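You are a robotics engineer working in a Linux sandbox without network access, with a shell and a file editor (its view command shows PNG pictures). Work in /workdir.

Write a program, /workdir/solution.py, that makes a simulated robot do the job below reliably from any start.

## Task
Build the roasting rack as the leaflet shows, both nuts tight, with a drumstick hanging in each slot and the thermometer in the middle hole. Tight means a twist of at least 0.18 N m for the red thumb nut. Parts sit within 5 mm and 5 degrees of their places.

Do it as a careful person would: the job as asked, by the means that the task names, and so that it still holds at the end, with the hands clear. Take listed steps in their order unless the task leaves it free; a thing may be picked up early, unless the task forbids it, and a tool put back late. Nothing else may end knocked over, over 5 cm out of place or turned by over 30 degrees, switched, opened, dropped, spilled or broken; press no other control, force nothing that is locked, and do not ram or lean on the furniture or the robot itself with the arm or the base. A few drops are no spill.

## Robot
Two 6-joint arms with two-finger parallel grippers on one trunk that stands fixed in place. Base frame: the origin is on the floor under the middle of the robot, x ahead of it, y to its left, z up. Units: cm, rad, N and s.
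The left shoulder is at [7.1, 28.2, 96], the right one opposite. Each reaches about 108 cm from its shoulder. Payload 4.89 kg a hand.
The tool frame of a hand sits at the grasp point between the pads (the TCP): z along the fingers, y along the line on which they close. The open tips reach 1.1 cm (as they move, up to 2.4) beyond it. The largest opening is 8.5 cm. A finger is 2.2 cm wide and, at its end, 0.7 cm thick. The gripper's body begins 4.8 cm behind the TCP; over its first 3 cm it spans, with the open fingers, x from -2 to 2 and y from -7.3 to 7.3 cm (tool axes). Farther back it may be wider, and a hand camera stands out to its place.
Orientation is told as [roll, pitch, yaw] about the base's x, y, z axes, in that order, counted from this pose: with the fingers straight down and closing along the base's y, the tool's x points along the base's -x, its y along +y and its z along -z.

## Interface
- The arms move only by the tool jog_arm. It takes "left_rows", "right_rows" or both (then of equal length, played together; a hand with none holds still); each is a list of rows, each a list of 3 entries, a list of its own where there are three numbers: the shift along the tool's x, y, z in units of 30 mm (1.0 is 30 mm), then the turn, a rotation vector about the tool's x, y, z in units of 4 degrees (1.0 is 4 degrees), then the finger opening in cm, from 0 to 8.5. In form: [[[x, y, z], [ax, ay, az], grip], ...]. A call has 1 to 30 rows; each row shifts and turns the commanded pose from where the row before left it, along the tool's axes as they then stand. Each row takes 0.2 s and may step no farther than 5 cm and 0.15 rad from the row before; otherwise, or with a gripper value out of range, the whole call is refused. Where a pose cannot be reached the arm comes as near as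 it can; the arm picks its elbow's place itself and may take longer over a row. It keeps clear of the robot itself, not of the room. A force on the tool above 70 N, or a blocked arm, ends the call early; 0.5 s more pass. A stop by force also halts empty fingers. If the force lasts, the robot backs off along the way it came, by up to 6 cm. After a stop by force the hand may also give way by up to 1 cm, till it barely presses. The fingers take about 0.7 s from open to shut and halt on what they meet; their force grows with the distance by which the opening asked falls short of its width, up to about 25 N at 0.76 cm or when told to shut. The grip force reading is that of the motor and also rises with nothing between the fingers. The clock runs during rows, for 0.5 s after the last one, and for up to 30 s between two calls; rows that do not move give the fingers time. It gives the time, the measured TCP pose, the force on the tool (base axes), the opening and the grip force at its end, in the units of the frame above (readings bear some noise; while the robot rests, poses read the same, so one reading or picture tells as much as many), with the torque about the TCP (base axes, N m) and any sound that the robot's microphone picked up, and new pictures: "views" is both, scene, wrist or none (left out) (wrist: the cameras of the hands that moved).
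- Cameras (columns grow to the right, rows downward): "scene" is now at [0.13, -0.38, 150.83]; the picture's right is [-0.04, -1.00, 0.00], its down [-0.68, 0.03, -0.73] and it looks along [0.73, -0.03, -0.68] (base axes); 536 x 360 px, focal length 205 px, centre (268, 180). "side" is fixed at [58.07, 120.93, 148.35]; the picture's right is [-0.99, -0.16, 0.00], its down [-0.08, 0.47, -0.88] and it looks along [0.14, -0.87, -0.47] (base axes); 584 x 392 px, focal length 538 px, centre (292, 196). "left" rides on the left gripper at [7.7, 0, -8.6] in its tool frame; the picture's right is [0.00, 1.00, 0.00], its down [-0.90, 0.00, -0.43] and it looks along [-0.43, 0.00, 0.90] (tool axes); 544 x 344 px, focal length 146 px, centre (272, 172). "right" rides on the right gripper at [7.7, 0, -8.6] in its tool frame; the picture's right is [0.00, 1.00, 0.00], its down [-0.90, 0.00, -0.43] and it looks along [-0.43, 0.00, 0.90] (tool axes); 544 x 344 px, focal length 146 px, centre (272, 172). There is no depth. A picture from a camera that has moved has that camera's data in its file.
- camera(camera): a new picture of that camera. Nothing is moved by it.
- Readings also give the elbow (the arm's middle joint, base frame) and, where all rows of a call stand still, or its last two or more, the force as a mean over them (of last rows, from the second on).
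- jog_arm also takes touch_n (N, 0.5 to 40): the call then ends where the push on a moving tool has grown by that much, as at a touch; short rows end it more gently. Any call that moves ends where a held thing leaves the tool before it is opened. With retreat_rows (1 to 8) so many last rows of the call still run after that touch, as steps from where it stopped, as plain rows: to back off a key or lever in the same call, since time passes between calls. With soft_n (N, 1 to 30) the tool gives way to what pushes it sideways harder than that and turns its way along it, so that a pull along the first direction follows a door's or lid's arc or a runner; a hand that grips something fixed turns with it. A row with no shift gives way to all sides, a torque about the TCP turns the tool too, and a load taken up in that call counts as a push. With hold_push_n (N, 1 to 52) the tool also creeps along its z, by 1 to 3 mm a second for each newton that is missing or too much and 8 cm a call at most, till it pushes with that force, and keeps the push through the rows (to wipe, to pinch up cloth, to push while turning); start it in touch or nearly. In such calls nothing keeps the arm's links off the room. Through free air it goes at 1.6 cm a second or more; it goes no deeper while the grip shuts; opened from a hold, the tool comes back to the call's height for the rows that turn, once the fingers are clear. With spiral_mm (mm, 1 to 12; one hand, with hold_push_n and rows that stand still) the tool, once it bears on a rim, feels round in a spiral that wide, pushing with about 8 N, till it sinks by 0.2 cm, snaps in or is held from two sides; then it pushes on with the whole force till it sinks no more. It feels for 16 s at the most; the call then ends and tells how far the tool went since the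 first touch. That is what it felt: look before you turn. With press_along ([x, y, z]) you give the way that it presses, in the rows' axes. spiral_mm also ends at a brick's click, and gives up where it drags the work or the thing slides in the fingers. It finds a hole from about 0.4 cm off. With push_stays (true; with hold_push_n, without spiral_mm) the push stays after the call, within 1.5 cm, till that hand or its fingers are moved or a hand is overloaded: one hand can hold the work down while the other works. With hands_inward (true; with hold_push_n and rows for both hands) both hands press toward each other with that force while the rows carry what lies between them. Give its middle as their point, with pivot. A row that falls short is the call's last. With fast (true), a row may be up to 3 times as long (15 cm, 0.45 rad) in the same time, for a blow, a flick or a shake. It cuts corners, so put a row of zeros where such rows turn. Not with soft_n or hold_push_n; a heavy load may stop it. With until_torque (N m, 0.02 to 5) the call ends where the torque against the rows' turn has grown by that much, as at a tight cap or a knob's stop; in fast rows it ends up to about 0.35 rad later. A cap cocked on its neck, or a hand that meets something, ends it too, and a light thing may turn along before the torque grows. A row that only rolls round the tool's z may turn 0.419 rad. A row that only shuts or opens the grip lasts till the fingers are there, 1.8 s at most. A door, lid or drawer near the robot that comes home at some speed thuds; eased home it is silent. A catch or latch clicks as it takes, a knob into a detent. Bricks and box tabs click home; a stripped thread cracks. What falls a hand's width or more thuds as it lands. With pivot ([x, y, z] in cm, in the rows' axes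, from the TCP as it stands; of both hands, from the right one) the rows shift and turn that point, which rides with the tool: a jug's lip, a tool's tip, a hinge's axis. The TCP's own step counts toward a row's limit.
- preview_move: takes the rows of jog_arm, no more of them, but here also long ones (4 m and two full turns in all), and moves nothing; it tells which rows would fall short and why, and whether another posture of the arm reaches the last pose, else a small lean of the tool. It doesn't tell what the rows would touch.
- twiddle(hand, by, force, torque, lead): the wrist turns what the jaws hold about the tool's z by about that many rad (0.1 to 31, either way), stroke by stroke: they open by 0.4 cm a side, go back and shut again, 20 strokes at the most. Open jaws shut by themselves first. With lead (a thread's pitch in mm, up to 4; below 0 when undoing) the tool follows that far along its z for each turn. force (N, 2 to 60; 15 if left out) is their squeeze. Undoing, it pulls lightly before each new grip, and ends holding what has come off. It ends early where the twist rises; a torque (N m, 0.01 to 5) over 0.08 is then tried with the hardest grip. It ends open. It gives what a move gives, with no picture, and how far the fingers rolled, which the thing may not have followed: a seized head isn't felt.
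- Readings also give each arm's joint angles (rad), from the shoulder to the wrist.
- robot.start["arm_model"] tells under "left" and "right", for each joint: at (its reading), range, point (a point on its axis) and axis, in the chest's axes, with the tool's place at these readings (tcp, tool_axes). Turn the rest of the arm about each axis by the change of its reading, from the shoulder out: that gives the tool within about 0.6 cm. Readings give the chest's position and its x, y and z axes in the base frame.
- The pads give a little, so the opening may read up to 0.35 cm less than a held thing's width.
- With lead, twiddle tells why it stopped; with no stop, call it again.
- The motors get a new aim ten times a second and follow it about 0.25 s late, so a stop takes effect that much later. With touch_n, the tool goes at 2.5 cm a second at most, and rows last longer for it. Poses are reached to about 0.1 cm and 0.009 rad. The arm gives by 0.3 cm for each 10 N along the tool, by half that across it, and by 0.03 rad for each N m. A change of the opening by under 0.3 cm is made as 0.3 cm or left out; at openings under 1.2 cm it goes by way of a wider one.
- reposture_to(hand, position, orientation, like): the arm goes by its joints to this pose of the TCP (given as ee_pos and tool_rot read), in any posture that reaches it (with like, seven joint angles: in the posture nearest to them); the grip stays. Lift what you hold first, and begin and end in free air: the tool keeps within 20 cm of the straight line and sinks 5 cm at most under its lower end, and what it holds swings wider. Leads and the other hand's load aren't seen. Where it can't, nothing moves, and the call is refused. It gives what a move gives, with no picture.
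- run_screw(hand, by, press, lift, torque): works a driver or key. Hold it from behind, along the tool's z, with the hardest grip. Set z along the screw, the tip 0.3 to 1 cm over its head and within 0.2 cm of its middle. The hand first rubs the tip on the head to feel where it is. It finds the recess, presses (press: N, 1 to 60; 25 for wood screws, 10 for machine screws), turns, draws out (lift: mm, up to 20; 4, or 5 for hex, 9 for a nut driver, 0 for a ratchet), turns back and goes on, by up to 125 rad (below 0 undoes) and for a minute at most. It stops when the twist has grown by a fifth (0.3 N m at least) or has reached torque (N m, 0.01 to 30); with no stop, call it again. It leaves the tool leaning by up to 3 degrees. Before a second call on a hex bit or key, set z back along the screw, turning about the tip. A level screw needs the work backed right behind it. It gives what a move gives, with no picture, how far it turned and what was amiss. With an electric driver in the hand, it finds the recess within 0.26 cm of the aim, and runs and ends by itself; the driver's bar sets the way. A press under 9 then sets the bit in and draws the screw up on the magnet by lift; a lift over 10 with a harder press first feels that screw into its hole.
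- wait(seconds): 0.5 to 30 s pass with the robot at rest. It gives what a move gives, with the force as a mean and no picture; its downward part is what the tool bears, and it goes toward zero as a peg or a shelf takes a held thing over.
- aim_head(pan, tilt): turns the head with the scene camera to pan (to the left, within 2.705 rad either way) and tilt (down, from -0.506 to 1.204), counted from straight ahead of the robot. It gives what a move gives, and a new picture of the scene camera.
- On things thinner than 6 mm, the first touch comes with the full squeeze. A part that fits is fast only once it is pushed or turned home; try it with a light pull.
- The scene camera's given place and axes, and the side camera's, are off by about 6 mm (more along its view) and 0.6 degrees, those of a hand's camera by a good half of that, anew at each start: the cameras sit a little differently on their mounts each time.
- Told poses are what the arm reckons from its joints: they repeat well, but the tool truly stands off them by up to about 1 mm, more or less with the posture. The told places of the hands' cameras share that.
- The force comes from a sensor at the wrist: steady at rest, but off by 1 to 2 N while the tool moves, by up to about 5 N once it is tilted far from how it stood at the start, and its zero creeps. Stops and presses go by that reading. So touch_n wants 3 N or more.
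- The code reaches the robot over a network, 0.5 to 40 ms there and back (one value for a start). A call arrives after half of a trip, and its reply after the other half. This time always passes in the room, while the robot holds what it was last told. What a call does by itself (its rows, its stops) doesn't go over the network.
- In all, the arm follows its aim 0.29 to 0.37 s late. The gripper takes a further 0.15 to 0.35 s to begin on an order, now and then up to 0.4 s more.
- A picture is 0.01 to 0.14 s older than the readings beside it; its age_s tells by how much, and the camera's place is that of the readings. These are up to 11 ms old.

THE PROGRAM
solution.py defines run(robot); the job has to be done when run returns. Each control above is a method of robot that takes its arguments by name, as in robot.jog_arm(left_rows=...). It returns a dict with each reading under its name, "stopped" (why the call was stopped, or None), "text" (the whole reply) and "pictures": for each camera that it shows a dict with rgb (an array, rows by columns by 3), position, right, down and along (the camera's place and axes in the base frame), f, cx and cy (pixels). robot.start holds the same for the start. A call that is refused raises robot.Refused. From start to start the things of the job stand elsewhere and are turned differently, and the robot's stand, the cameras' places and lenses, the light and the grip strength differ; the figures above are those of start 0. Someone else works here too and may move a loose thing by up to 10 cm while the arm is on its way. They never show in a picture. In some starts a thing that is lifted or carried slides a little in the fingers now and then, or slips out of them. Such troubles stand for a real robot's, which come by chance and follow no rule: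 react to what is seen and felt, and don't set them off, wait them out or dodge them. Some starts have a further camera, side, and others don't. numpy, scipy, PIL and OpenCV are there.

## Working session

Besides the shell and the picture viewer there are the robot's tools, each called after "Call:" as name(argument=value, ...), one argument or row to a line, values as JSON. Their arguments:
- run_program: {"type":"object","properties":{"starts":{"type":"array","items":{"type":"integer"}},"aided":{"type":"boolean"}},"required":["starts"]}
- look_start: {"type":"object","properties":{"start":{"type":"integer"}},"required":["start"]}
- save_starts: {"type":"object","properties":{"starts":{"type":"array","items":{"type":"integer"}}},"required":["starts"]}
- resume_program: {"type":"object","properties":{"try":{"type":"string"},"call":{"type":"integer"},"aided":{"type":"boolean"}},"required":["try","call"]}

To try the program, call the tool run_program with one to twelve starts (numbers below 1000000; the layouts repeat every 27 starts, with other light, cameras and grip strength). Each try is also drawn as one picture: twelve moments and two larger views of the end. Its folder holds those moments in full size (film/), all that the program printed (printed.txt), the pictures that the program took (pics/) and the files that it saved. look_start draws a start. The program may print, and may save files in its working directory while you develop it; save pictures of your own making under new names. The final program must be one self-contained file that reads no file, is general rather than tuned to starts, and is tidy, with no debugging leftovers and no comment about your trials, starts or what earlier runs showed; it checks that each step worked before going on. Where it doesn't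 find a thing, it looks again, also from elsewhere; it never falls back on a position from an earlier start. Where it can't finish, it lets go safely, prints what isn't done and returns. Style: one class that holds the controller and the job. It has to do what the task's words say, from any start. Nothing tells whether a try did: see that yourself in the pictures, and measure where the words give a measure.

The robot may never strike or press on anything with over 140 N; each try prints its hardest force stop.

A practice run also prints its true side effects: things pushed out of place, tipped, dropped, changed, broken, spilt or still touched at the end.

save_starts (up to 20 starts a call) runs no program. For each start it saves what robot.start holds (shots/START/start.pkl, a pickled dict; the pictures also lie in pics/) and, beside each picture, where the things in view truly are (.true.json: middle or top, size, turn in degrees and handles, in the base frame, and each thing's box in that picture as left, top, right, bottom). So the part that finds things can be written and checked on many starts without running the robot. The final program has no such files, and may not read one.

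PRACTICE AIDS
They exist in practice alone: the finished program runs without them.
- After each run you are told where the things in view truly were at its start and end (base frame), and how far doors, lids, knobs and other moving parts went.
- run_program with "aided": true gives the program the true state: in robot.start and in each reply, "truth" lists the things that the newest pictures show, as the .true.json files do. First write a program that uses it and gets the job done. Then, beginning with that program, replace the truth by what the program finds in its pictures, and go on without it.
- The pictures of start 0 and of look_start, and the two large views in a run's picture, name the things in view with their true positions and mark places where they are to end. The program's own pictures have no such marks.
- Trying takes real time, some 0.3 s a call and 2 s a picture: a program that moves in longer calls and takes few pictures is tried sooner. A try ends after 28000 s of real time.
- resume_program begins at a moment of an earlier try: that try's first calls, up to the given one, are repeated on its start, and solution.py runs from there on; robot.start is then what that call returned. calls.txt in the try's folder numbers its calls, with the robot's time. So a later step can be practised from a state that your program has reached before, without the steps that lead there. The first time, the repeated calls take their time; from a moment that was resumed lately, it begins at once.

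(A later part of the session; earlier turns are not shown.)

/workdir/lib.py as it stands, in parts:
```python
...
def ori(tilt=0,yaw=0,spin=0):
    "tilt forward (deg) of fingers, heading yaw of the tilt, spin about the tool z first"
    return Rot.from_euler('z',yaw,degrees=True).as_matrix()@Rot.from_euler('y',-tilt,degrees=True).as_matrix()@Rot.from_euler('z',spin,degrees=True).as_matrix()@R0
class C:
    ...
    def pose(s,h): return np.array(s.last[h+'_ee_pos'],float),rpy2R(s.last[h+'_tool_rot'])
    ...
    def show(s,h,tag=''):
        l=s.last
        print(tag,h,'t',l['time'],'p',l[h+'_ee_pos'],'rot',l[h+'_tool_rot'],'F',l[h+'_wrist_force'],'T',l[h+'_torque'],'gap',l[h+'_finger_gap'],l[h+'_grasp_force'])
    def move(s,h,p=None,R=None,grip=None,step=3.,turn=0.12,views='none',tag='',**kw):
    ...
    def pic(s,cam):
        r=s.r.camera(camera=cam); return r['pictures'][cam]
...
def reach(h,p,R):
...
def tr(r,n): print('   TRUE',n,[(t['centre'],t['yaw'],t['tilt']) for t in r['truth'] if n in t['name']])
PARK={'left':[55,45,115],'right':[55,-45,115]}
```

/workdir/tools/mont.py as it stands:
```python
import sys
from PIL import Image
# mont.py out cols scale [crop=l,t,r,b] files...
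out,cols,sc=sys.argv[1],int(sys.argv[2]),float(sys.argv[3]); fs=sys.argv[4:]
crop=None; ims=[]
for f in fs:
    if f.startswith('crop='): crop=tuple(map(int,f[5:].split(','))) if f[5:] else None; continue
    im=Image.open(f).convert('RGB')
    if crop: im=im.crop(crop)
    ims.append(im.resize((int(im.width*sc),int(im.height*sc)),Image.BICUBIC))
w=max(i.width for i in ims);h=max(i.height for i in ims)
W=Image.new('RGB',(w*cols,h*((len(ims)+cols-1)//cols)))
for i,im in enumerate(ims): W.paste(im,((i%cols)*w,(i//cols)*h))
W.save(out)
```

Call:
resume_program(
  try="runs/008_start1",
  call=42,
  aided=true,
)

```text
start 1: the program ran to its end; ended at 311 s after 34 calls; force stops 1, the hardest at 70 N; side effects: none; picture: runs/009_start1/film.png
truly, at the start (base frame, cm): rack post middle [75.5, 39.5, 84.6], turned -90.0 degrees; rack post middle [75.5, 32.5, 84.6], turned -90.0 degrees; slotted rail middle [102.0, 1.0, 77.0], turned -90.0 degrees; spiced drumstick middle [92.0, 41.0, 77.9], turned -90.0 degrees; spiced drumstick middle [92.0, 34.4, 77.9], turned -90.0 degrees; spiced drumstick middle [92.0, 27.8, 77.9], turned -90.0 degrees; spiced drumstick middle [92.0, -25.8, 77.9], turned -90.0 degrees; spiced drumstick middle [92.0, -32.4, 77.9], turned -90.0 degrees; spiced drumstick middle [92.0, -39.0, 77.9], turned -90.0 degrees; oven thermometer middle [75.5, -37.5, 80.1], turned -90.0 degrees; red thumb nut middle [69.9, -7.6, 76.2], turned -59.0 degrees; red thumb nut middle [72.1, -32.4, 76.2], turned 166.0 degrees
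truly, at the end (base frame, cm): rack post middle [89.2, 19.6, 84.6], turned -92.0 degrees; rack post middle [89.2, -17.6, 84.6], turned -90.0 degrees; slotted rail middle [89.1, 1.0, 92.5], turned -90.0 degrees; spiced drumstick middle [92.0, 41.0, 77.9], turned -90.0 degrees; spiced drumstick middle [92.0, 34.4, 77.9], turned -90.0 degrees; spiced drumstick middle [92.0, 27.8, 77.9], turned -90.0 degrees; spiced drumstick middle [92.0, -25.8, 77.9], turned -90.0 degrees; spiced drumstick middle [92.0, -32.4, 77.9], turned -90.0 degrees; spiced drumstick middle [92.0, -39.0, 77.9], turned -90.0 degrees; oven thermometer middle [75.6, -37.6, 80.1], turned -84.0 degrees; red thumb nut middle [89.2, 19.6, 93.5], turned -83.0 degrees; red thumb nut middle [72.1, -32.4, 76.2], turned 166.0 degrees
.004, 0.004, -0.002] F [0.0, -0.4, -1.3] T [0.07, 0.0, 0.0] gap 4.04 0.0
 err [ 0.07 -0.01 -0.01] right t 283.0 p [72.17, -32.41, 101.99] rot [-0.003, 0.002, -0.002] F [-0.5, 0.0, -0.2] T [-0.03, -0.07, 0.01] gap 5.04 0.0
 err [0.09 0.11 0.01] right t 285.0 p [72.19, -32.29, 82.01] rot [-0.014, -0.002, -0.005] F [1.2, 3.3, 2.0] T [-0.2, -0.03, 0.1] gap 5.28 0.1
   STOP stopped in row 4 (right hand): the force on the tool passed its limit at 70 N (the readings are from after the stop); the commanded pose is now the measured one
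 err [0.16 0.06 2.62] right t 286.4 p [72.26, -32.34, 80.67] rot [-0.022, -0.019, -0.005] F [-0.2, 3.3, 2.1] T [-0.32, 0.02, -0.01] gap 5.47 0.1
 err [ 0.04 -0.3   0.4 ] right t 292.1 p [72.3, -32.64, 81.07] rot [-0.028, -0.023, -0.005] F [-1.8, -4.9, 12.1] T [-0.4, -0.16, -0.16] gap 3.36 9.6
 err [ 0.09 -0.1  -0.08] right t 294.2 p [72.19, -32.5, 99.92] rot [-0.017, -0.012, 0.0] F [0.0, 0.4, -1.1] T [-0.07, -0.01, -0.01] gap 3.36 9.6
 err [ 0.01 -0.1  -0.16] right t 297.3 p [89.24, -17.7, 98.84] rot [-0.017, -0.012, 0.0] F [-0.3, 0.7, -1.0] T [-0.13, -0.07, 0.01] gap 3.36 9.7
 err [ 0.02 -0.05 -0.21] right t 299.1 p [89.25, -17.65, 96.39] rot [-0.017, -0.012, 0.0] F [-0.4, 0.5, 0.4] T [-0.06, -0.08, 0.02] gap 3.36 9.4
   TRUE nut [([89.2, 19.6, 93.5], -83.0, 0), ([72.1, -32.4, 76.2], 166.0, 0)]
   STOP stopped in row 13 (right hand): the force on the tool changed by as much as was asked; the commanded pose now lies on the row's line, as far along as the tool got
 err [ 0.05 -0.08  0.5 ] right t 302.2 p [89.28, -17.68, 95.1] rot [-0.017, -0.012, 0.0] F [-0.1, 0.3, 0.6] T [-0.02, -0.03, 0.02] gap 3.31 9.6
   TRUE nut [([89.2, 19.6, 93.5], -83.0, 0), ([72.1, -32.4, 76.2], 166.0, 0)]
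twiddle right t 304.4 p [89.28, -17.68, 95.1] rot [-0.017, -0.012, 0.0] F [-0.1, 0.5, 0.5] T [-0.05, -0.04, 0.03] gap 3.31 9.1
  TXT ['stops so far: 1, the hardest at 70 N', 'fingers rolled: 0.0', 'strokes: 0', 'stopped: the jaws are shut, and hold nothing']
   TRUE nut [([89.2, 19.6, 93.5], -83.0, 0), ([72.1, -32.4, 76.2], 166.0, 0)]
 err [ 0.02 -0.01  0.02] right t 305.9 p [89.3, -17.69, 98.12] rot [-0.017, -0.012, 0.0] F [0.2, 0.5, -0.4] T [-0.07, 0.01, 0.01] gap 3.96 0.0
 err [-0.04  0.   -0.02] right t 307.4 p [81.24, -17.68, 103.08] rot [-0.017, -0.014, 0.0] F [0.7, 0.4, -1.6] T [-0.06, 0.09, 0.01] gap 3.96 0.1
 err [-0.1   0.15 -0.01] right t 310.8 p [54.9, -44.85, 114.99] rot [-0.005, -0.005, 0.0] F [0.5, 1.2, -0.1] T [-0.17, 0.1, 0.0] gap 3.96 0.1
```

```bash
cd /workdir; D=$(ls -d runs/* | tail -1); echo $D; cat $D/printed.txt | cut -c1-420 | head -32
```

```text
runs/009_start1
 err [-0.05  0.05  0.03] right t 85.6 p [54.95, -44.95, 115.03] rot [-0.002, -0.002, -0.002] F [0.2, 0.5, -0.2] T [-0.08, 0.05, 0.01] gap 8.52 0.1
 err [ 0.01 -0.01  0.02] left t 87.5 p [86.07, 1.01, 93.73] rot [0.002, 0.698, 3.138] F [-0.8, -0.2, -0.5] T [0.03, -0.2, 0.01] gap 4.72 0.0
 err [0.09 0.   0.02] left t 88.6 p [82.15, 1.02, 96.73] rot [0.002, 0.698, 3.14] F [-0.8, -1.1, -1.4] T [0.15, -0.26, 0.08] gap 4.8 0.1
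   TRUE rail [([89.1, 1.1, 92.5], -90.0, 0)]
   TRUE post [([89.2, 19.6, 84.6], -90.0, 0), ([89.3, -17.6, 84.6], -90.0, 0)]
 err [ 0.11 -0.04  0.05] left t 92.1 p [76.11, 3.96, 106.05] rot [0.344, 0.0, -1.569] F [0.4, -0.9, -0.5] T [0.13, 0.02, 0.03] gap 4.8 0.0
 err [ 0.12 -0.06  0.07] left t 95.5 p [70.02, -7.66, 102.07] rot [0.0, 0.003, 0.004] F [-0.2, 0.5, -0.2] T [-0.06, -0.02, 0.01] gap 5.08 0.1
 err [-0.01 -0.05  0.04] left t 97.6 p [69.89, -7.65, 82.04] rot [0.0, 0.003, 0.002] F [-0.5, 0.3, -0.3] T [-0.03, -0.06, 0.02] gap 5.08 0.0
 err [ 0.01 -0.06  0.05] left t 99.0 p [69.91, -7.66, 78.1] rot [0.0, 0.003, 0.002] F [0.3, 0.4, 0.0] T [-0.06, 0.03, 0.02] gap 5.08 0.0
 err [ 0.01 -0.05  0.04] left t 100.5 p [69.91, -7.65, 78.09] rot [0.0, 0.003, 0.002] F [0.3, 0.1, -0.3] T [-0.02, 0.04, 0.02] gap 2.52 26.7
 err [ 0.08 -0.08  0.04] left t 102.8 p [69.98, -7.68, 100.04] rot [0.0, 0.003, 0.002] F [0.2, -0.4, -1.3] T [0.07, 0.03, -0.01] gap 2.52 26.6
 err [0.06 0.03 0.  ] left t 105.8 p [89.29, 19.63, 99.0] rot [0.0, 0.003, 0.002] F [-0.4, -0.7, -1.0] T [0.1, -0.07, 0.01] gap 2.52 26.5
 err [0.04 0.01 0.  ] left t 106.7 p [89.27, 19.61, 96.6] rot [0.0, 0.003, 0.002] F [-0.6, -0.1, -0.2] T [0.03, -0.08, 0.01] gap 2.52 26.7
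   TRUE nut [([89.3, 19.7, 94.7], -59.0, 0), ([72.1, -32.4, 76.2], 166.0, 0)]
   STOP stopped in row 8 (left hand): the force on the tool changed by as much as was asked; the commanded pose now lies on the row's line, as far along as the tool got
 err [0.06 0.02 1.4 ] left t 108.8 p [89.29, 19.62, 96.0] rot [0.0, 0.003, 0.002] F [0.2, -0.6, -0.2] T [0.09, 0.03, 0.01] gap 2.52 26.1
   TRUE nut [([89.2, 19.7, 94.1], -59.0, 0), ([72.1, -32.4, 76.2], 166.0, 0)]
twiddle left t 175.0 p [89.11, 19.58, 95.78] rot [0.0, -0.003, -2.784] F [-0.2, -0.4, -0.9] T [0.08, -0.03, 0.01] gap 3.79 0.2
  TXT ['fingers rolled: 18.5', 'strokes: 7']
   TRUE nut [([89.2, 19.6, 93.8], -40.0, 0), ([72.1, -32.4, 76.2], 166.0, 0)]
twiddle left t 238.7 p [89.19, 19.53, 95.63] rot [-0.002, 0.005, -2.778] F [-0.3, -0.3, -0.4] T [0.06, -0.04, 0.01] gap 3.79 0.0
  TXT ['fingers rolled: 15.708', 'strokes: 6']
   TRUE nut [([89.2, 19.6, 93.5], 139.0, 0), ([72.1, -32.4, 76.2], 166.0, 0)]
twiddle left t 274.1 p [89.23, 19.55, 95.62] rot [0.002, -0.004, -0.269] F [-0.2, 0.0, -0.3] T [0.0, -0.03, -0.01] gap 3.72 0.0
  TXT ['fingers rolled: 3.526', 'strokes: 4', 'stopped: the twist at the wrist rose to the torque asked for']
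   TRUE nut [([89.2, 19.6, 93.5], -83.0, 0), ([72.1, -32.4, 76.2], 166.0, 0)]
 err [-0.01  0.01  0.  ] left t 275.6 p [89.22, 19.56, 98.62] rot [0.002, -0.004, -0.269] F [-0.8, 0.1, -1.7] T [-0.02, -0.12, -0.01] gap 4.04 0.2
 err [ 0.01  0.01 -0.02] left t 277.1 p [81.24, 19.56, 103.6] rot [0.002, -0.005, -0.269] F [0.3, -0.4, -0.8] T [0.07, 0.06, 0.0] gap 4.04 0.1
 err [-0.08 -0.08  0.04] left t 280.4 p [54.92, 44.92, 115.04] rot [-0.004, 0.004, -0.002] F [0.0, -0.4, -1.3] T [0.07, 0.0, 0.0] gap 4.04 0.0
 err [ 0.07 -0.01 -0.01] right t 283.0 p [72.17, -32.41, 101.99] rot [-0.003, 0.002, -0.002] F [-0.5, 0.0, -0.2] T [-0.03, -0.07, 0.01] gap 5.04 0.0
 err [0.09 0.11 0.01] right t 285.0 p [72.19, -32.29, 82.01] rot [-0.014, -0.002, -0.005] F [1.2, 3.3, 2.0] T [-0.2, -0.03, 0.1] gap 5.28 0.1
   STOP stopped in row 4 (right hand): the force on the tool passed its limit at 70 N (the readings are from after the stop); the commanded pose is now the measured one
```

```bash
cd /workdir; grep -n "280.4" runs/009_start1/calls.txt
cat > solution.py <<'E'
import sys,os
sys.path.insert(0,'/workdir')
from lib import *
def brief(r,h): print('  TXT',r['stopped'],[l for l in r['text'].split('\n') if not l.startswith(('left_','right_','chest','head','time'))])
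def run(robot):
    c=C(robot); X,Y=89.5,1.
    for h,n,sy in(('right',[72.1,-32.4],-18.6),):
        c.move(h,n+[102],ori(0,0,-70),grip=4)
        c.move(h,n+[82],None,views='wrist')
        c.move(h,n+[78.05],None,step=1)
        c.move(h,None,None,grip=0)
        r=c.move(h,n+[100],None)
        c.move(h,[X-.27,Y+sy,99],ori(0),views='wrist')
        r=c.move(h,[X-.27,Y+sy,96.6],None)
        r=c.move(h,[X-.27,Y+sy,94.6],None,step=.15,touch_n=4,views='wrist'); tr(r,'nut')
        for i in range(4):
            r=c.last=robot.twiddle(hand=h,by=31,force=15,torque=.3,lead=1.0); c.show(h,'twiddle'); brief(r,h)
            c.cmd[h]=c.pose(h); c.grip[h]=r[h+'_finger_gap']
            if r['stopped'] or 'twist' in r['text']: break
        r=c.move(h,c.cmd[h][0]+[0,0,3],None,grip=4,views='wrist'); tr(r,'nut')
        c.move(h,c.cmd[h][0]+[-8,0,5],None)
        c.move(h,PARK[h],ori(0))
    h='left'
    for dy,sy,lean in((40,2.8,0),(33.4,8.4,0),(26.8,14,12)):
        R=Rot.from_euler('x',-lean,degrees=True).as_matrix()@ori(-10)
        G=np.array([X+2.5-2.9,Y+dy,77.9]); P=G-.9*R[:,2]
        c.move(h,[X-8,Y+dy+4,102],ori(0),grip=5.5)
        c.move(h,P+[-2,3 if lean else 0,8],R,views='wrist')
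        c.move(h,P-4*R[:,2],R)
        c.move(h,P,R,step=1,touch_n=8)
        c.move(h,None,None,grip=0)
        r=c.move(h,P-4*R[:,2],R,step=1,views='wrist'); tr(r,'drum')
        c.move(h,[X-10,Y+33,93],ori(10))
        R=ori(80)
        c.move(h,[X-11,Y+27,92],ori(60))
        H=np.array([88.13,Y+sy,85.55])-.9*R[:,2]
        r=c.move(h,H+[-6,0,0],R,views='both'); tr(r,'drum')
        r=c.move(h,H+[.3,0,0],R,step=.3,touch_n=3,views='wrist'); tr(r,'drum')
        r=c.move(h,c.cmd[h][0]+[-.1,0,-1.2],R,step=.15,touch_n=3)
        r=c.move(h,None,R,grip=5.0)
        r=c.move(h,c.cmd[h][0]+[-7,0,0],R,step=1,views='wrist'); tr(r,'drum')
        c.pic('side')
        c.move(h,[X-12,Y+25,96],ori(50))
E
```

```text
63:63 280.4 s jog_arm
```

Call:
resume_program(
  try="runs/009_start1",
  call=63,
  aided=true,
)

```text
start 1: the program ran to its end; ended at 557 s after 59 calls; force stops 0; side effects: none; picture: runs/010_start1/film.png
truly, at the start (base frame, cm): rack post middle [75.5, 39.5, 84.6], turned -90.0 degrees; rack post middle [75.5, 32.5, 84.6], turned -90.0 degrees; slotted rail middle [102.0, 1.0, 77.0], turned -90.0 degrees; spiced drumstick middle [92.0, 41.0, 77.9], turned -90.0 degrees; spiced drumstick middle [92.0, 34.4, 77.9], turned -90.0 degrees; spiced drumstick middle [92.0, 27.8, 77.9], turned -90.0 degrees; spiced drumstick middle [92.0, -25.8, 77.9], turned -90.0 degrees; spiced drumstick middle [92.0, -32.4, 77.9], turned -90.0 degrees; spiced drumstick middle [92.0, -39.0, 77.9], turned -90.0 degrees; oven thermometer middle [75.5, -37.5, 80.1], turned -90.0 degrees; red thumb nut middle [69.9, -7.6, 76.2], turned -59.0 degrees; red thumb nut middle [72.1, -32.4, 76.2], turned 166.0 degrees
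truly, at the end (base frame, cm): rack post middle [89.2, 19.6, 84.6], turned -92.0 degrees; rack post middle [89.2, -17.6, 84.6], turned -91.0 degrees; slotted rail middle [89.1, 1.1, 92.5], turned -90.0 degrees; spiced drumstick middle [92.9, 2.6, 77.9], turned -100.0 degrees; spiced drumstick middle [85.7, 10.2, 77.9], turned -121.0 degrees; spiced drumstick middle [86.4, 15.0, 87.8], turned -64.0 degrees; spiced drumstick middle [92.0, -25.8, 77.9], turned -90.0 degrees; spiced drumstick middle [92.0, -32.4, 77.9], turned -90.0 degrees; spiced drumstick middle [92.0, -39.0, 77.9], turned -90.0 degrees; oven thermometer middle [75.5, -37.5, 80.1], turned -90.0 degrees; red thumb nut middle [89.2, 19.6, 93.5], turned -83.0 degrees; red thumb nut middle [89.2, -17.7, 93.5], turned -136.0 degrees; ribbed meat tray middle [92.0, 34.3, 76.3], turned -90.0 degrees; white prep board middle [88.0, 1.0, 78.4], turned -90.0 degrees; drip pan middle [89.5, 1.0, 77.2], turned -90.0 degrees
04, -0.171, 0.002] F [-0.4, -0.7, -1.4] T [0.12, -0.09, 0.02] gap 4.0 25.9
    hardest press of base, trunk or arm so far 81 N
 err [0.06 0.02 0.06] left t 542.6 p [78.56, 28.02, 92.06] rot [0.0, -1.047, 0.002] F [-1.9, -1.9, -2.4] T [0.15, -0.41, 0.2] gap 4.0 26.3
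    hardest press of base, trunk or arm so far 81 N
 err [-0.    0.    0.02] left t 544.3 p [81.24, 15.0, 85.73] rot [0.011, -1.394, -0.01] F [-1.4, -1.9, -2.7] T [0.04, -0.39, 0.23] gap 4.0 26.1
   TRUE drum [([92.9, 2.6, 77.9], -100.0, 90), ([85.7, 10.2, 77.9], -121.0, 90), ([82.2, 15.0, 88.4], -63.0, 0), ([92.0, -25.8, 77.9], -90.0, 90), ([92.0, -32.4, 77.9], -90.0, 90), ([92.0, -39.0, 77.9], -90.0, 90)]
   STOP stopped in row 17 (left hand): the force on the tool changed by as much as was asked; the commanded pose now lies on the row's line, as far along as the tool got
    the left forearm leant on something, up to 24 N 
    hardest press of base, trunk or arm so far 81 N
 err [-1.69  0.07  0.06] left t 548.3 p [85.85, 15.07, 85.77] rot [0.0, -1.395, -0.002] F [-1.5, -0.5, -2.8] T [-0.03, -0.47, 0.18] gap 4.0 26.4
   TRUE drum [([92.9, 2.6, 77.9], -100.0, 90), ([85.7, 10.2, 77.9], -121.0, 90), ([86.9, 15.1, 88.5], -63.0, 0), ([92.0, -25.8, 77.9], -90.0, 90), ([92.0, -32.4, 77.9], -90.0, 90), ([92.0, -39.0, 77.9], -90.0, 90)]
   STOP stopped in row 8 (left hand): the arm was blocked (forearm on something outside); the commanded pose is now the measured one
    the left forearm leant on something, up to 77 N 
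    hardest press of base, trunk or arm so far 81 N
 err [-0.42  0.03  2.15] left t 551.2 p [85.33, 15.1, 86.72] rot [-0.002, -1.403, 0.002] F [-1.6, -2.2, -1.8] T [0.04, -0.27, 0.28] gap 4.0 26.3
    hardest press of base, trunk or arm so far 81 N
 err [-0.01  0.01  0.02] left t 552.7 p [85.32, 15.11, 86.74] rot [0.007, -1.397, -0.007] F [-1.4, -2.0, -2.5] T [0.05, -0.51, 0.24] gap 4.96 0.0
    hardest press of base, trunk or arm so far 81 N
 err [ 0.   -0.01  0.  ] left t 554.7 p [78.33, 15.09, 86.72] rot [0.007, -1.396, -0.005] F [-1.2, -1.4, -1.4] T [0.04, -0.35, 0.16] gap 4.96 0.0
   TRUE drum [([92.9, 2.6, 77.9], -100.0, 90), ([85.7, 10.2, 77.9], -121.0, 90), ([86.4, 15.0, 87.8], -64.0, 2), ([92.0, -25.8, 77.9], -90.0, 90), ([92.0, -32.4, 77.9], -90.0, 90), ([92.0, -39.0, 77.9], -90.0, 90)]
    hardest press of base, trunk or arm so far 81 N
 err [ 0.09 -0.06 -0.04] left t 557.3 p [77.59, 25.94, 95.96] rot [0.002, -0.874, 0.0] F [-0.8, -2.0, -1.2] T [0.19, -0.29, 0.2] gap 4.96 0.1
```

```bash
cd /workdir; D=$(ls -d runs/* | tail -1); echo $D; cat $D/printed.txt | sed -E 's/, \(\[92.0, -[^)]*\)//g' | cut -c1-220 | sed -n '7,38p'
```

```text
runs/010_start1
 err [-0.05  0.1  -0.04] right t 294.0 p [89.18, -17.5, 96.56] rot [0.002, 0.0, 0.0] F [-0.5, 0.4, 0.2] T [-0.05, -0.08, 0.03] gap 2.56 27.1
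   STOP stopped in row 8 (right hand): the force on the tool changed by as much as was asked; the commanded pose now lies on the row's line, as far along as the tool got
 err [-0.1   0.07  1.36] right t 296.2 p [89.13, -17.53, 95.96] rot [0.002, 0.0, 0.0] F [-0.3, 0.3, 0.3] T [-0.04, -0.07, 0.03] gap 2.52 26.3
   TRUE nut [([89.2, 19.6, 93.5], -83.0, 0), ([89.2, -17.6, 94.1], -124.0, 0)]
twiddle right t 361.7 p [89.29, -17.5, 95.76] rot [-0.002, 0.014, -2.44] F [0.0, 1.3, -0.1] T [-0.2, 0.0, 0.03] gap 3.84 0.1
  TXT None ['fingers rolled: 18.151', 'strokes: 7']
twiddle right t 424.7 p [89.12, -17.69, 95.54] rot [0.016, 0.003, -2.43] F [0.0, 0.2, 0.0] T [-0.03, 0.0, 0.0] gap 3.64 0.1
  TXT None ['fingers rolled: 15.708', 'strokes: 6']
twiddle right t 461.4 p [89.13, -17.64, 95.5] rot [-0.01, -0.01, 0.386] F [0.6, 1.2, 0.0] T [-0.18, 0.08, 0.03] gap 3.72 0.1
  TXT the twist at the wrist rose to the torque asked for ['fingers rolled: 4.189', 'strokes: 4', 'stopped: the twist at the wrist rose to the torque asked for']
 err [-0.02  0.03 -0.03] right t 462.9 p [89.11, -17.61, 98.47] rot [-0.01, -0.01, 0.386] F [0.2, 0.6, -0.6] T [-0.09, 0.01, -0.02] gap 4.04 0.0
   TRUE nut [([89.1, 19.6, 93.5], -83.0, 0), ([89.2, -17.7, 93.5], -136.0, 0)]
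 err [-0.02  0.   -0.06] right t 464.4 p [81.11, -17.64, 103.44] rot [-0.01, -0.012, 0.386] F [0.1, 0.6, -0.6] T [-0.07, 0.01, 0.02] gap 4.04 0.0
 err [-0.03  0.01  0.02] right t 467.9 p [54.97, -44.99, 115.02] rot [-0.003, 0.0, 0.002] F [0.1, 1.2, -0.8] T [-0.17, 0.04, 0.02] gap 4.04 0.1
 err [ 0.11 -0.06 -0.04] left t 470.5 p [81.61, 44.94, 101.96] rot [-0.002, 0.007, -0.001] F [0.2, 0.2, -0.6] T [-0.03, 0.0, 0.02] gap 5.52 0.1
 err [ 0.06  0.02 -0.15] left t 472.4 p [87.32, 41.02, 86.64] rot [0.002, 0.176, 0.0] F [0.7, -0.4, -1.2] T [0.05, 0.12, 0.01] gap 5.52 0.0
 err [ 0.01  0.01 -0.08] left t 473.4 p [89.96, 41.01, 82.65] rot [0.002, 0.178, 0.0] F [0.1, -0.7, -0.1] T [0.1, 0.03, 0.01] gap 5.52 0.1
 err [ 0.05  0.02 -0.07] left t 475.7 p [89.31, 41.02, 78.72] rot [0.002, 0.176, -0.001] F [0.3, -1.1, 0.2] T [0.07, 0.03, 0.0] gap 5.52 0.0
 err [ 0.08  0.   -0.02] left t 477.6 p [89.34, 41.0, 78.77] rot [0.002, 0.175, -0.001] F [-1.1, 0.0, 2.5] T [-0.02, -0.08, 0.02] gap 3.89 26.4
 err [ 0.07  0.   -0.09] left t 479.2 p [90.02, 41.0, 82.64] rot [0.002, 0.176, 0.0] F [-0.1, -0.2, -2.1] T [0.02, 0.02, 0.0] gap 3.89 26.3
   TRUE drum [([92.7, 41.0, 81.7], -90.0, 90), ([92.0, 34.4, 77.9], -90.0, 90), ([92.0, 27.8, 77.9], -90.0, 90)]
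 err [ 0.07  0.01 -0.13] left t 481.1 p [79.57, 34.01, 92.87] rot [0.004, -0.173, 0.0] F [-0.2, -0.3, -1.8] T [0.07, -0.06, 0.01] gap 3.89 26.6
 err [ 0.05 -0.04 -0.07] left t 483.3 p [78.55, 27.96, 91.93] rot [0.005, -1.044, -0.002] F [-0.3, -1.5, -2.4] T [0.11, -0.3, 0.16] gap 3.89 26.2
 err [ 0.05 -0.05 -0.21] left t 485.9 p [81.29, 3.75, 85.5] rot [0.012, -1.396, -0.012] F [-1.4, -2.4, -2.6] T [0.04, -0.39, 0.3] gap 3.89 26.3
   TRUE drum [([82.3, 3.8, 88.2], -75.0, 0), ([92.0, 34.4, 77.9], -90.0, 90), ([92.0, 27.8, 77.9], -90.0, 90)]
   STOP stopped in row 12 (left hand): the force on the tool changed by as much as was asked; the commanded pose now lies on the row's line, as far along as the tool got
    the left forearm leant on something, up to 61 N 
    hardest press of base, trunk or arm so far 57 N
 err [-3.42 -0.14  0.18] left t 488.8 p [84.12, 3.66, 85.89] rot [0.001, -1.398, -0.004] F [-1.4, -2.5, -2.3] T [0.04, -0.36, 0.32] gap 3.89 26.8
   TRUE drum [([85.1, 3.7, 88.6], -75.0, 0), ([92.0, 34.4, 77.9], -90.0, 90), ([92.0, 27.8, 77.9], -90.0, 90)]
   STOP stopped in row 9 (left hand): the arm was blocked (forearm on something outside); the commanded pose is now the measured one
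    the left forearm leant on something, up to 82 N 
```

```bash
cd /workdir; P=runs/010_start1/pics; ls $P | grep png | tr '\n' ' '; F=($(ls $P/*left.png)); python3 tools/mont.py v/a.png 2 1.5 $(ls $P/*side.png | head -1) $(ls $P/*scene.png | tail -3 | head -1) ${F[2]} ${F[4]} ; grep -E "err" runs/010_start1/printed.txt | sed -n '23,36p' | cut -c1-150
python3 - <<'E'
from lib import *
def parts(h,p,R):
    sg=1 if h=='left' else -1
    base=np.array([6.,42.*sg,96.]); W=np.array(p,float)-24.2*R[:,2]-base
    r=np.hypot(W[0],W[1]); psi=np.arctan2(W[1],W[0])+sg*np.arcsin(13.4/r)
    f=np.array([np.cos(psi),np.sin(psi),0]); n=np.array([-f[1],f[0],0])
    a=np.cross(R[:,2],n); a/=np.linalg.norm(a)
    return np.degrees(psi).round(), (base+W-10*a).round(1), (base+W-10*a+sg*12.7*n).round(1)
print(parts('left',[84.12,3.66,85.89],ori(80)));print(parts('left',[85.85, 15.07, 85.77],ori(80)));print(parts('left',[85.33, 15.1, 86.72],ori(80)))
E
```

```text
092_right.png 097_right.png 099_right.png 106_right.png 110_left.png 114_left.png 117_left.png 117_scene.png 118_left.png 121_left.png 122_side.png 125_left.png 129_left.png 133_left.png 133_scene.png 134_left.png 137_left.png 138_side.png 141_left.png 145_left.png 149_left.png 149_scene.png 150_left.png 153_left.png 154_side.png  err [ 0.   -0.01 -0.02] left t 493.3 p [83.72, 3.61, 87.18] rot [-0.017, -1.4, 0.016] F [-1.0, -1.8, -2.3] T [0.04, -0.48, 0.23] gap 4.96 0.1
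 err [0.02 0.04 0.03] left t 495.3 p [76.74, 3.66, 87.23] rot [-0.017, -1.4, 0.016] F [-0.8, -2.1, -2.0] T [0.05, -0.43, 0.27] gap 4.96 0.0
 err [0.   0.05 0.05] left t 497.8 p [77.5, 26.05, 96.05] rot [-0.003, -0.876, 0.0] F [-0.9, -1.4, -1.1] T [0.13, -0.3, 0.13] gap 4.96 0.0
 err [-0.02  0.04  0.02] left t 500.1 p [81.48, 38.44, 102.02] rot [-0.003, -0.003, -0.002] F [0.1, -0.1, -0.5] T [0.01, -0.01, 0.01] gap 5.47 0.0
 err [ 0.09 -0.06  0.02] left t 501.9 p [87.35, 34.34, 86.81] rot [-0.002, 0.175, -0.002] F [-0.1, -0.9, -0.6] T [0.13, -0.01, 0.0] gap 5.47 0.2
 err [0.02 0.02 0.02] left t 503.0 p [89.97, 34.42, 82.75] rot [-0.002, 0.175, -0.002] F [-0.3, -0.4, -0.4] T [0.05, -0.03, 0.01] gap 5.47 0.0
 err [ 0.07  0.06 -0.02] left t 505.2 p [89.33, 34.46, 78.77] rot [-0.002, 0.175, -0.002] F [0.2, -0.4, -0.6] T [0.06, 0.05, 0.01] gap 5.47 0.0
 err [0.08 0.05 0.02] left t 507.3 p [89.34, 34.45, 78.81] rot [-0.002, 0.175, -0.002] F [0.0, -0.3, -0.2] T [0.04, 0.02, 0.01] gap 3.79 25.9
 err [ 0.1   0.05 -0.01] left t 509.0 p [90.05, 34.45, 82.72] rot [-0.002, 0.175, -0.002] F [0.1, -0.9, -0.6] T [0.13, 0.02, -0.01] gap 3.79 25.0
 err [ 0.06  0.01 -0.02] left t 510.6 p [79.56, 34.01, 92.98] rot [0.002, -0.175, -0.002] F [-0.4, -0.6, -1.5] T [0.1, -0.09, 0.0] gap 3.79 24.7
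 err [0.04 0.01 0.04] left t 512.9 p [78.54, 28.01, 92.04] rot [-0.005, -1.047, 0.004] F [-0.5, -1.4, -1.9] T [0.11, -0.24, 0.14] gap 3.79 25.1
 err [ 0.08  0.02 -0.04] left t 515.0 p [81.32, 9.42, 85.67] rot [-0.003, -1.4, 0.002] F [-1.1, -1.7, -2.9] T [0.04, -0.42, 0.2] gap 3.79 25.2
 err [-2.47 -0.13  0.31] left t 518.5 p [85.07, 9.27, 86.02] rot [-0.009, -1.403, 0.007] F [-1.4, -2.2, -3.4] T [0.03, -0.52, 0.28] gap 3.79 25.3
 err [-0.32 -0.02  2.31] left t 521.7 p [84.65, 9.25, 87.13] rot [-0.028, -1.408, 0.026] F [-0.8, -2.6, -3.1] T [0.06, -0.47, 0.33] gap 3.79 25.0
(np.float64(-24.0), array([58.6,  4.4, 80.3]), array([63.6, 16.1, 80.3]))
(np.float64(-13.0), array([60.3, 15.5, 80.1]), array([63.2, 27.8, 80.1]))
(np.float64(-13.0), array([59.8, 15.5, 81.1]), array([62.7, 27.9, 81.1]))
```

View /workdir/v/a.png

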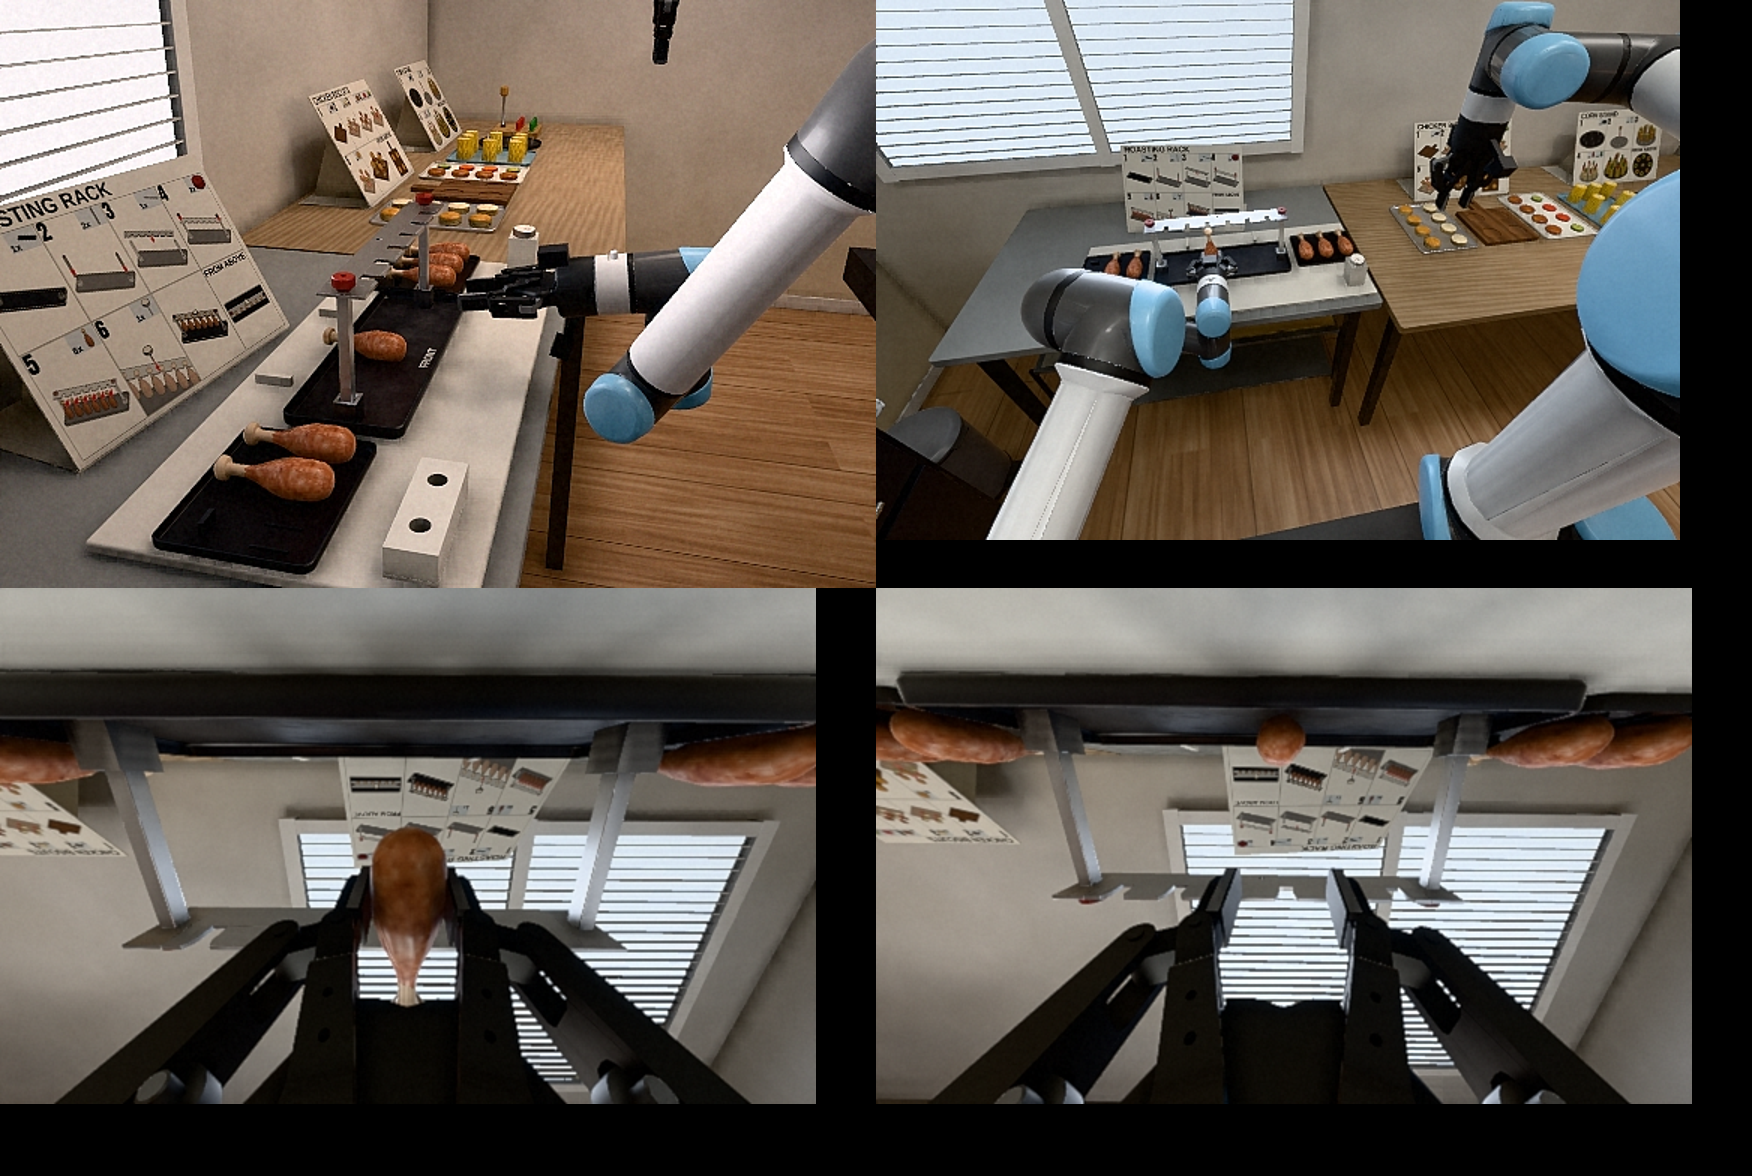

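```bash
cd /workdir; grep -n "467.9" runs/010_start1/calls.txt; python3 - <<'E'
from lib import *
for X,Y in((89.5,11),(89.5,1),(89.5,-4)):
  for hd in(0,25,35):
    print(X,Y,hd,[float(round(reach('right',np.array([X+1.25,Y,100.9])-2.3*ori(t,hd)[:,2],ori(t,hd))[0],1)) for t in(20,30,40,50,60)])
E
cat > solution.py <<'E'
import sys,os
sys.path.insert(0,'/workdir')
from lib import *
def td(r,y): print('   TRUE',[(t['centre'],t['yaw'],t['tilt']) for t in r['truth'] if 'drum' in t['name'] and abs(t['centre'][1]-y)<3])
def run(robot):
    c=C(robot); X,Y=89.5,1.
    for h,s in(('left',1),('right',-1)):
      for dy,sy,lean in((40,2.8,0),(33.4,8.4,0),(26.8,14,12)):
        dy*=s; sy*=s; lean*=s
        R=Rot.from_euler('x',-lean,degrees=True).as_matrix()@ori(-10)
        G=np.array([X+2.5-2.9,Y+dy,77.9]); P=G-.9*R[:,2]; N=R.T@(G+[7.85,0,0]-P)
        c.move(h,[X-6,Y+dy+4*s,102],ori(0),grip=5.5)
        c.move(h,P+[0,3*s if lean else 0,8],R)
        c.move(h,P-4*R[:,2],R)
        c.move(h,P,R,step=1,touch_n=8)
        c.move(h,None,None,grip=0)
        r=c.move(h,P-4*R[:,2],R,step=1)
        c.move(h,[X-5,Y+33*s,96],ori(10))
        R=ori(70)
        c.move(h,[X-11,Y+27*s,97],ori(60))
        H=np.array([88.25,Y+sy,93.45])-R@N
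        r=c.move(h,H+[-5,0,0],R)
        r=c.move(h,H+[.4,0,0],R,step=.3,touch_n=3,views='wrist'); td(r,Y+sy)
        r=c.move(h,c.cmd[h][0]+[-.05,0,-1.2],R,step=.15,touch_n=3)
        r=c.move(h,None,R,grip=4.8)
        r=c.move(h,c.cmd[h][0]+[-7,0,0],R,step=1,views='wrist'); td(r,Y+sy)
        c.move(h,[X-12,Y+22*s,98],ori(50))
      c.move(h,PARK[h],ori(0))
    c.pic('side')
    h='right'; R=ori(35,25)
    D=np.array([X-14,Y-38.5,83.1]); P=D-R@[1.0,0,2.2]
    c.move(h,P+[0,0,8],R,grip=6,views='wrist')
    c.move(h,P,R,step=1,touch_n=5,views='wrist')
    c.move(h,None,None,grip=0)
    r=c.move(h,P+[0,0,9],R,step=1.5,views='wrist'); tr(r,'thermo')
    c.move(h,P+[0,0,19],R)
    Q=P-D+[90.75,Y,92.7+7.0+.7]
    r=c.move(h,Q,R,views='wrist'); tr(r,'thermo')
    r=c.move(h,Q+[0,0,-8.2],R,step=.3,touch_n=3,views='wrist'); tr(r,'thermo')
    c.move(h,None,None,grip=5)
    r=c.move(h,c.cmd[h][0]-5*R[:,2],R,views='wrist'); tr(r,'thermo')
    c.move(h,PARK[h],ori(0))
    c.pic('side')
E
```

```text
77:77 467.9 s jog_arm
89.5 11 0 [-4.5, -0.7, 2.4, 4.9, 6.3]
89.5 11 25 [-3.1, 1.3, 5.0, 8.0, 10.0]
89.5 11 35 [-3.0, 1.4, 5.2, 8.3, 10.3]
89.5 1 0 [0.7, 4.6, 8.0, 10.6, 12.3]
89.5 1 25 [1.7, 6.1, 10.0, 13.1, 15.2]
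89.5 1 35 [1.6, 6.0, 9.9, 13.0, 15.1]
89.5 -4 0 [2.9, 7.0, 10.5, 13.2, 15.0]
89.5 -4 25 [3.8, 8.2, 12.2, 15.3, 17.4]
89.5 -4 35 [3.6, 8.0, 11.9, 15.1, 17.2]
```

Call:
resume_program(
  try="runs/010_start1",
  call=77,
  aided=true,
)

```text
start 1: the program ran to its end; ended at 677 s after 98 calls; force stops 0; side effects: none; picture: runs/011_start1/film.png
truly, at the start (base frame, cm): rack post middle [75.5, 39.5, 84.6], turned -90.0 degrees; rack post middle [75.5, 32.5, 84.6], turned -90.0 degrees; slotted rail middle [102.0, 1.0, 77.0], turned -90.0 degrees; spiced drumstick middle [92.0, 41.0, 77.9], turned -90.0 degrees; spiced drumstick middle [92.0, 34.4, 77.9], turned -90.0 degrees; spiced drumstick middle [92.0, 27.8, 77.9], turned -90.0 degrees; spiced drumstick middle [92.0, -25.8, 77.9], turned -90.0 degrees; spiced drumstick middle [92.0, -32.4, 77.9], turned -90.0 degrees; spiced drumstick middle [92.0, -39.0, 77.9], turned -90.0 degrees; oven thermometer middle [75.5, -37.5, 80.1], turned -90.0 degrees; red thumb nut middle [69.9, -7.6, 76.2], turned -59.0 degrees; red thumb nut middle [72.1, -32.4, 76.2], turned 166.0 degrees
truly, at the end (base frame, cm): rack post middle [89.2, 19.6, 84.6], turned -92.0 degrees; rack post middle [89.2, -17.6, 84.6], turned -91.0 degrees; slotted rail middle [89.1, 1.1, 92.5], turned -90.0 degrees; spiced drumstick middle [88.1, 3.8, 87.8], turned -74.0 degrees; spiced drumstick middle [88.1, 9.5, 87.8], turned -74.0 degrees; spiced drumstick middle [86.5, 14.8, 87.8], turned -61.0 degrees; spiced drumstick middle [88.2, -13.1, 87.8], turned -88.0 degrees; spiced drumstick middle [88.2, -7.3, 87.8], turned -76.0 degrees; spiced drumstick middle [88.0, -1.6, 87.8], turned -73.0 degrees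; oven thermometer middle [105.5, -7.0, 77.5], turned -96.0 degrees; red thumb nut middle [89.2, 19.6, 93.5], turned -83.0 degrees; red thumb nut middle [89.2, -17.7, 93.5], turned -136.0 degrees
2] F [3.3, -1.7, 5.8] T [0.07, 0.82, 0.24] gap 3.96 26.2
 err [ 0.12 -0.02 -0.01] right t 645.0 p [86.34, -12.99, 85.65] rot [0.005, -1.216, -0.005] F [4.7, -1.8, 4.8] T [0.05, 0.92, 0.26] gap 4.84 0.0
 err [ 0.12 -0.01  0.02] right t 647.1 p [79.34, -12.98, 85.68] rot [0.007, -1.218, -0.005] F [5.3, -1.3, 4.7] T [0.09, 0.92, 0.19] gap 4.84 0.1
   TRUE [([88.2, -13.1, 87.8], -88.0, 0)]
 err [ 0.17 -0.02 -0.01] right t 648.7 p [77.67, -21.02, 97.99] rot [-0.005, -0.867, 0.003] F [3.7, -0.6, 2.9] T [0.04, 0.69, 0.06] gap 4.84 0.1
 err [ 0.27 -0.05  0.16] right t 652.0 p [55.27, -45.05, 115.16] rot [0.004, 0.004, 0.002] F [0.8, 1.3, -0.3] T [-0.17, 0.14, 0.04] gap 4.84 0.1
 err [ 0.2  -0.01  0.06] right t 654.9 p [75.3, -37.7, 93.54] rot [0.002, -0.602, 0.431] F [1.4, -0.5, 3.3] T [-0.08, 0.4, 0.13] gap 6.04 0.1
 err [ 0.17 -0.07  0.02] right t 658.7 p [75.27, -37.76, 85.5] rot [0.003, -0.604, 0.431] F [1.9, -0.3, 3.8] T [-0.1, 0.49, 0.13] gap 6.04 0.0
 err [ 0.16 -0.05  0.04] right t 660.6 p [75.26, -37.74, 85.52] rot [0.003, -0.604, 0.434] F [2.3, -0.4, 3.7] T [-0.07, 0.57, 0.17] gap 4.15 26.5
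 err [ 0.17 -0.05  0.  ] right t 662.5 p [75.27, -37.74, 94.48] rot [0.005, -0.604, 0.434] F [1.7, -0.1, 2.5] T [-0.1, 0.4, 0.09] gap 4.15 27.0
   TRUE thermo [([75.6, -37.6, 89.1], -90.0, 0)]
 err [ 0.21 -0.06  0.1 ] right t 663.9 p [75.31, -37.75, 104.58] rot [0.005, -0.604, 0.434] F [2.4, -0.9, 2.4] T [0.0, 0.49, 0.19] gap 4.15 26.6
 err [ 0.19 -0.12 -0.09] right t 668.3 p [90.54, 0.69, 102.69] rot [-0.002, -0.606, 0.438] F [2.0, -0.8, 3.2] T [-0.03, 0.47, 0.14] gap 4.15 26.3
   TRUE thermo [([90.5, 0.6, 97.4], -90.0, 7)]
   STOP stopped in row 5 (right hand): the force on the tool changed by as much as was asked; the commanded pose now lies on the row's line, as far along as the tool got
 err [ 0.2  -0.21  7.47] right t 669.8 p [90.55, 0.6, 102.05] rot [-0.002, -0.606, 0.438] F [2.2, -0.7, 4.1] T [-0.02, 0.48, 0.16] gap 4.15 26.9
   TRUE thermo [([90.5, 0.5, 96.7], -90.0, 7)]
    heard thud
 err [-0.07  0.11 -0.02] right t 671.9 p [90.48, 0.71, 102.03] rot [-0.002, -0.606, 0.438] F [2.6, -0.8, 3.3] T [-0.05, 0.54, 0.19] gap 5.04 0.1
 err [ 0.01  0.1  -0.08] right t 673.0 p [87.96, -0.51, 106.07] rot [0.0, -0.606, 0.438] F [1.9, -0.2, 3.4] T [-0.11, 0.49, 0.1] gap 5.04 0.1
   TRUE thermo [([105.5, -7.0, 77.5], -96.0, 90)]
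 err [ 0.05  0.08 -0.07] right t 677.4 p [55.05, -44.92, 114.93] rot [0.007, 0.003, 0.003] F [0.2, 0.9, -0.3] T [-0.13, 0.06, 0.03] gap 5.04 0.1
```

```bash
cd /workdir; D=$(ls -d runs/* | tail -1); echo $D; grep -A1 -E "STOP" $D/printed.txt | grep -v -E "^--|STOP" | cut -c1-150; grep -E "TRUE|leant|hardest" $D/printed.txt | cut -c1-150; P=$D/pics;F=($(ls $P/*right.png)); n=${#F[@]}; python3 tools/mont.py v/a.png 2 1.5 $(ls $P/*side.png | tail -1) ${F[$((n-7))]} ${F[$((n-6))]} ${F[$((n-4))]} ${F[$((n-3))]} ${F[$((n-1))]}
```

```text
runs/011_start1
 err [-0.27 -0.04  0.04] left t 490.8 p [86.17, 3.76, 86.07] rot [-0.007, -1.224, 0.008] F [-1.9, -2.4, -1.7] T [0.1, -0.36, 0.28] gap 3.89 26.8
 err [-0.05  0.01  0.71] left t 492.7 p [86.07, 3.77, 85.58] rot [-0.009, -1.225, 0.01] F [-1.7, -1.1, -1.0] T [0.06, -0.47, 0.14] gap 3.89 26.0
 err [-0.48 -0.01  0.06] left t 520.3 p [85.96, 9.39, 86.09] rot [0.004, -1.218, -0.007] F [-1.5, -1.3, -2.4] T [0.05, -0.4, 0.24] gap 3.76 23.8
 err [0.02 0.03 0.8 ] left t 522.0 p [85.93, 9.42, 85.69] rot [0.004, -1.222, -0.005] F [-0.7, -0.9, -0.6] T [0.03, -0.4, 0.2] gap 3.76 24.4
 err [-2.02 -0.04  0.03] left t 547.9 p [84.42, 14.96, 86.06] rot [-0.007, -1.221, 0.012] F [-1.7, -1.1, -2.5] T [0.05, -0.4, 0.18] gap 4.0 26.5
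 err [-0.05  0.    0.59] left t 550.0 p [84.32, 14.96, 85.45] rot [0.0, -1.227, -0.002] F [-2.1, -2.2, -1.5] T [0.09, -0.58, 0.39] gap 4.0 26.7
 err [-0.19  0.06 -0.04] right t 583.5 p [86.25, -1.74, 85.99] rot [-0.005, -1.223, 0.002] F [2.9, -1.7, 3.2] T [0.07, 0.72, 0.28] gap 3.89 26.7
 err [-0.05  0.    0.82] right t 585.2 p [86.15, -1.74, 85.61] rot [-0.003, -1.229, 0.0] F [4.1, -1.3, 5.7] T [0.07, 0.92, 0.2] gap 3.89 26.4
 err [-0.11  0.01  0.07] right t 612.9 p [86.33, -7.39, 86.1] rot [0.002, -1.211, 0.0] F [3.8, -1.9, 4.2] T [0.09, 0.89, 0.25] gap 3.76 24.6
 err [-0.06  0.    0.68] right t 614.7 p [86.22, -7.39, 85.58] rot [-0.002, -1.218, 0.003] F [4.4, -1.7, 5.5] T [0.08, 0.87, 0.25] gap 3.76 24.9
 err [-0.12  0.05  0.02] right t 641.9 p [86.32, -12.95, 86.05] rot [0.01, -1.227, -0.011] F [3.4, -2.5, 4.1] T [0.13, 0.84, 0.2] gap 3.96 25.6
 err [-0.05 -0.02  0.81] right t 643.5 p [86.22, -12.97, 85.66] rot [0.002, -1.225, -0.002] F [3.3, -1.7, 5.8] T [0.07, 0.82, 0.24] gap 3.96 26.2
 err [ 0.2  -0.21  7.47] right t 669.8 p [90.55, 0.6, 102.05] rot [-0.002, -0.606, 0.438] F [2.2, -0.7, 4.1] T [-0.02, 0.48, 0.16] gap 4.15 26.9
   TRUE [([87.6, 3.8, 88.6], -75.0, 10)]
   TRUE [([88.2, 3.8, 87.8], -74.0, 0)]
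   TRUE [([87.5, 9.4, 88.5], -76.0, 10)]
   TRUE [([88.2, 9.5, 87.8], -74.0, 0)]
   TRUE [([85.9, 15.0, 88.7], -64.0, 10)]
   TRUE [([86.5, 14.8, 87.8], -61.0, 4)]
   TRUE [([87.7, -1.8, 88.4], -75.0, 10)]
   TRUE [([88.2, -1.7, 87.8], -75.0, 0)]
   TRUE [([87.7, -7.4, 88.6], -75.0, 10)]
   TRUE [([88.2, -7.4, 87.8], -75.0, 0)]
   TRUE [([87.7, -13.0, 88.5], -87.0, 10)]
   TRUE [([88.2, -13.1, 87.8], -88.0, 0)]
   TRUE thermo [([75.6, -37.6, 89.1], -90.0, 0)]
   TRUE thermo [([90.5, 0.6, 97.4], -90.0, 7)]
   TRUE thermo [([90.5, 0.5, 96.7], -90.0, 7)]
   TRUE thermo [([105.5, -7.0, 77.5], -96.0, 90)]
```

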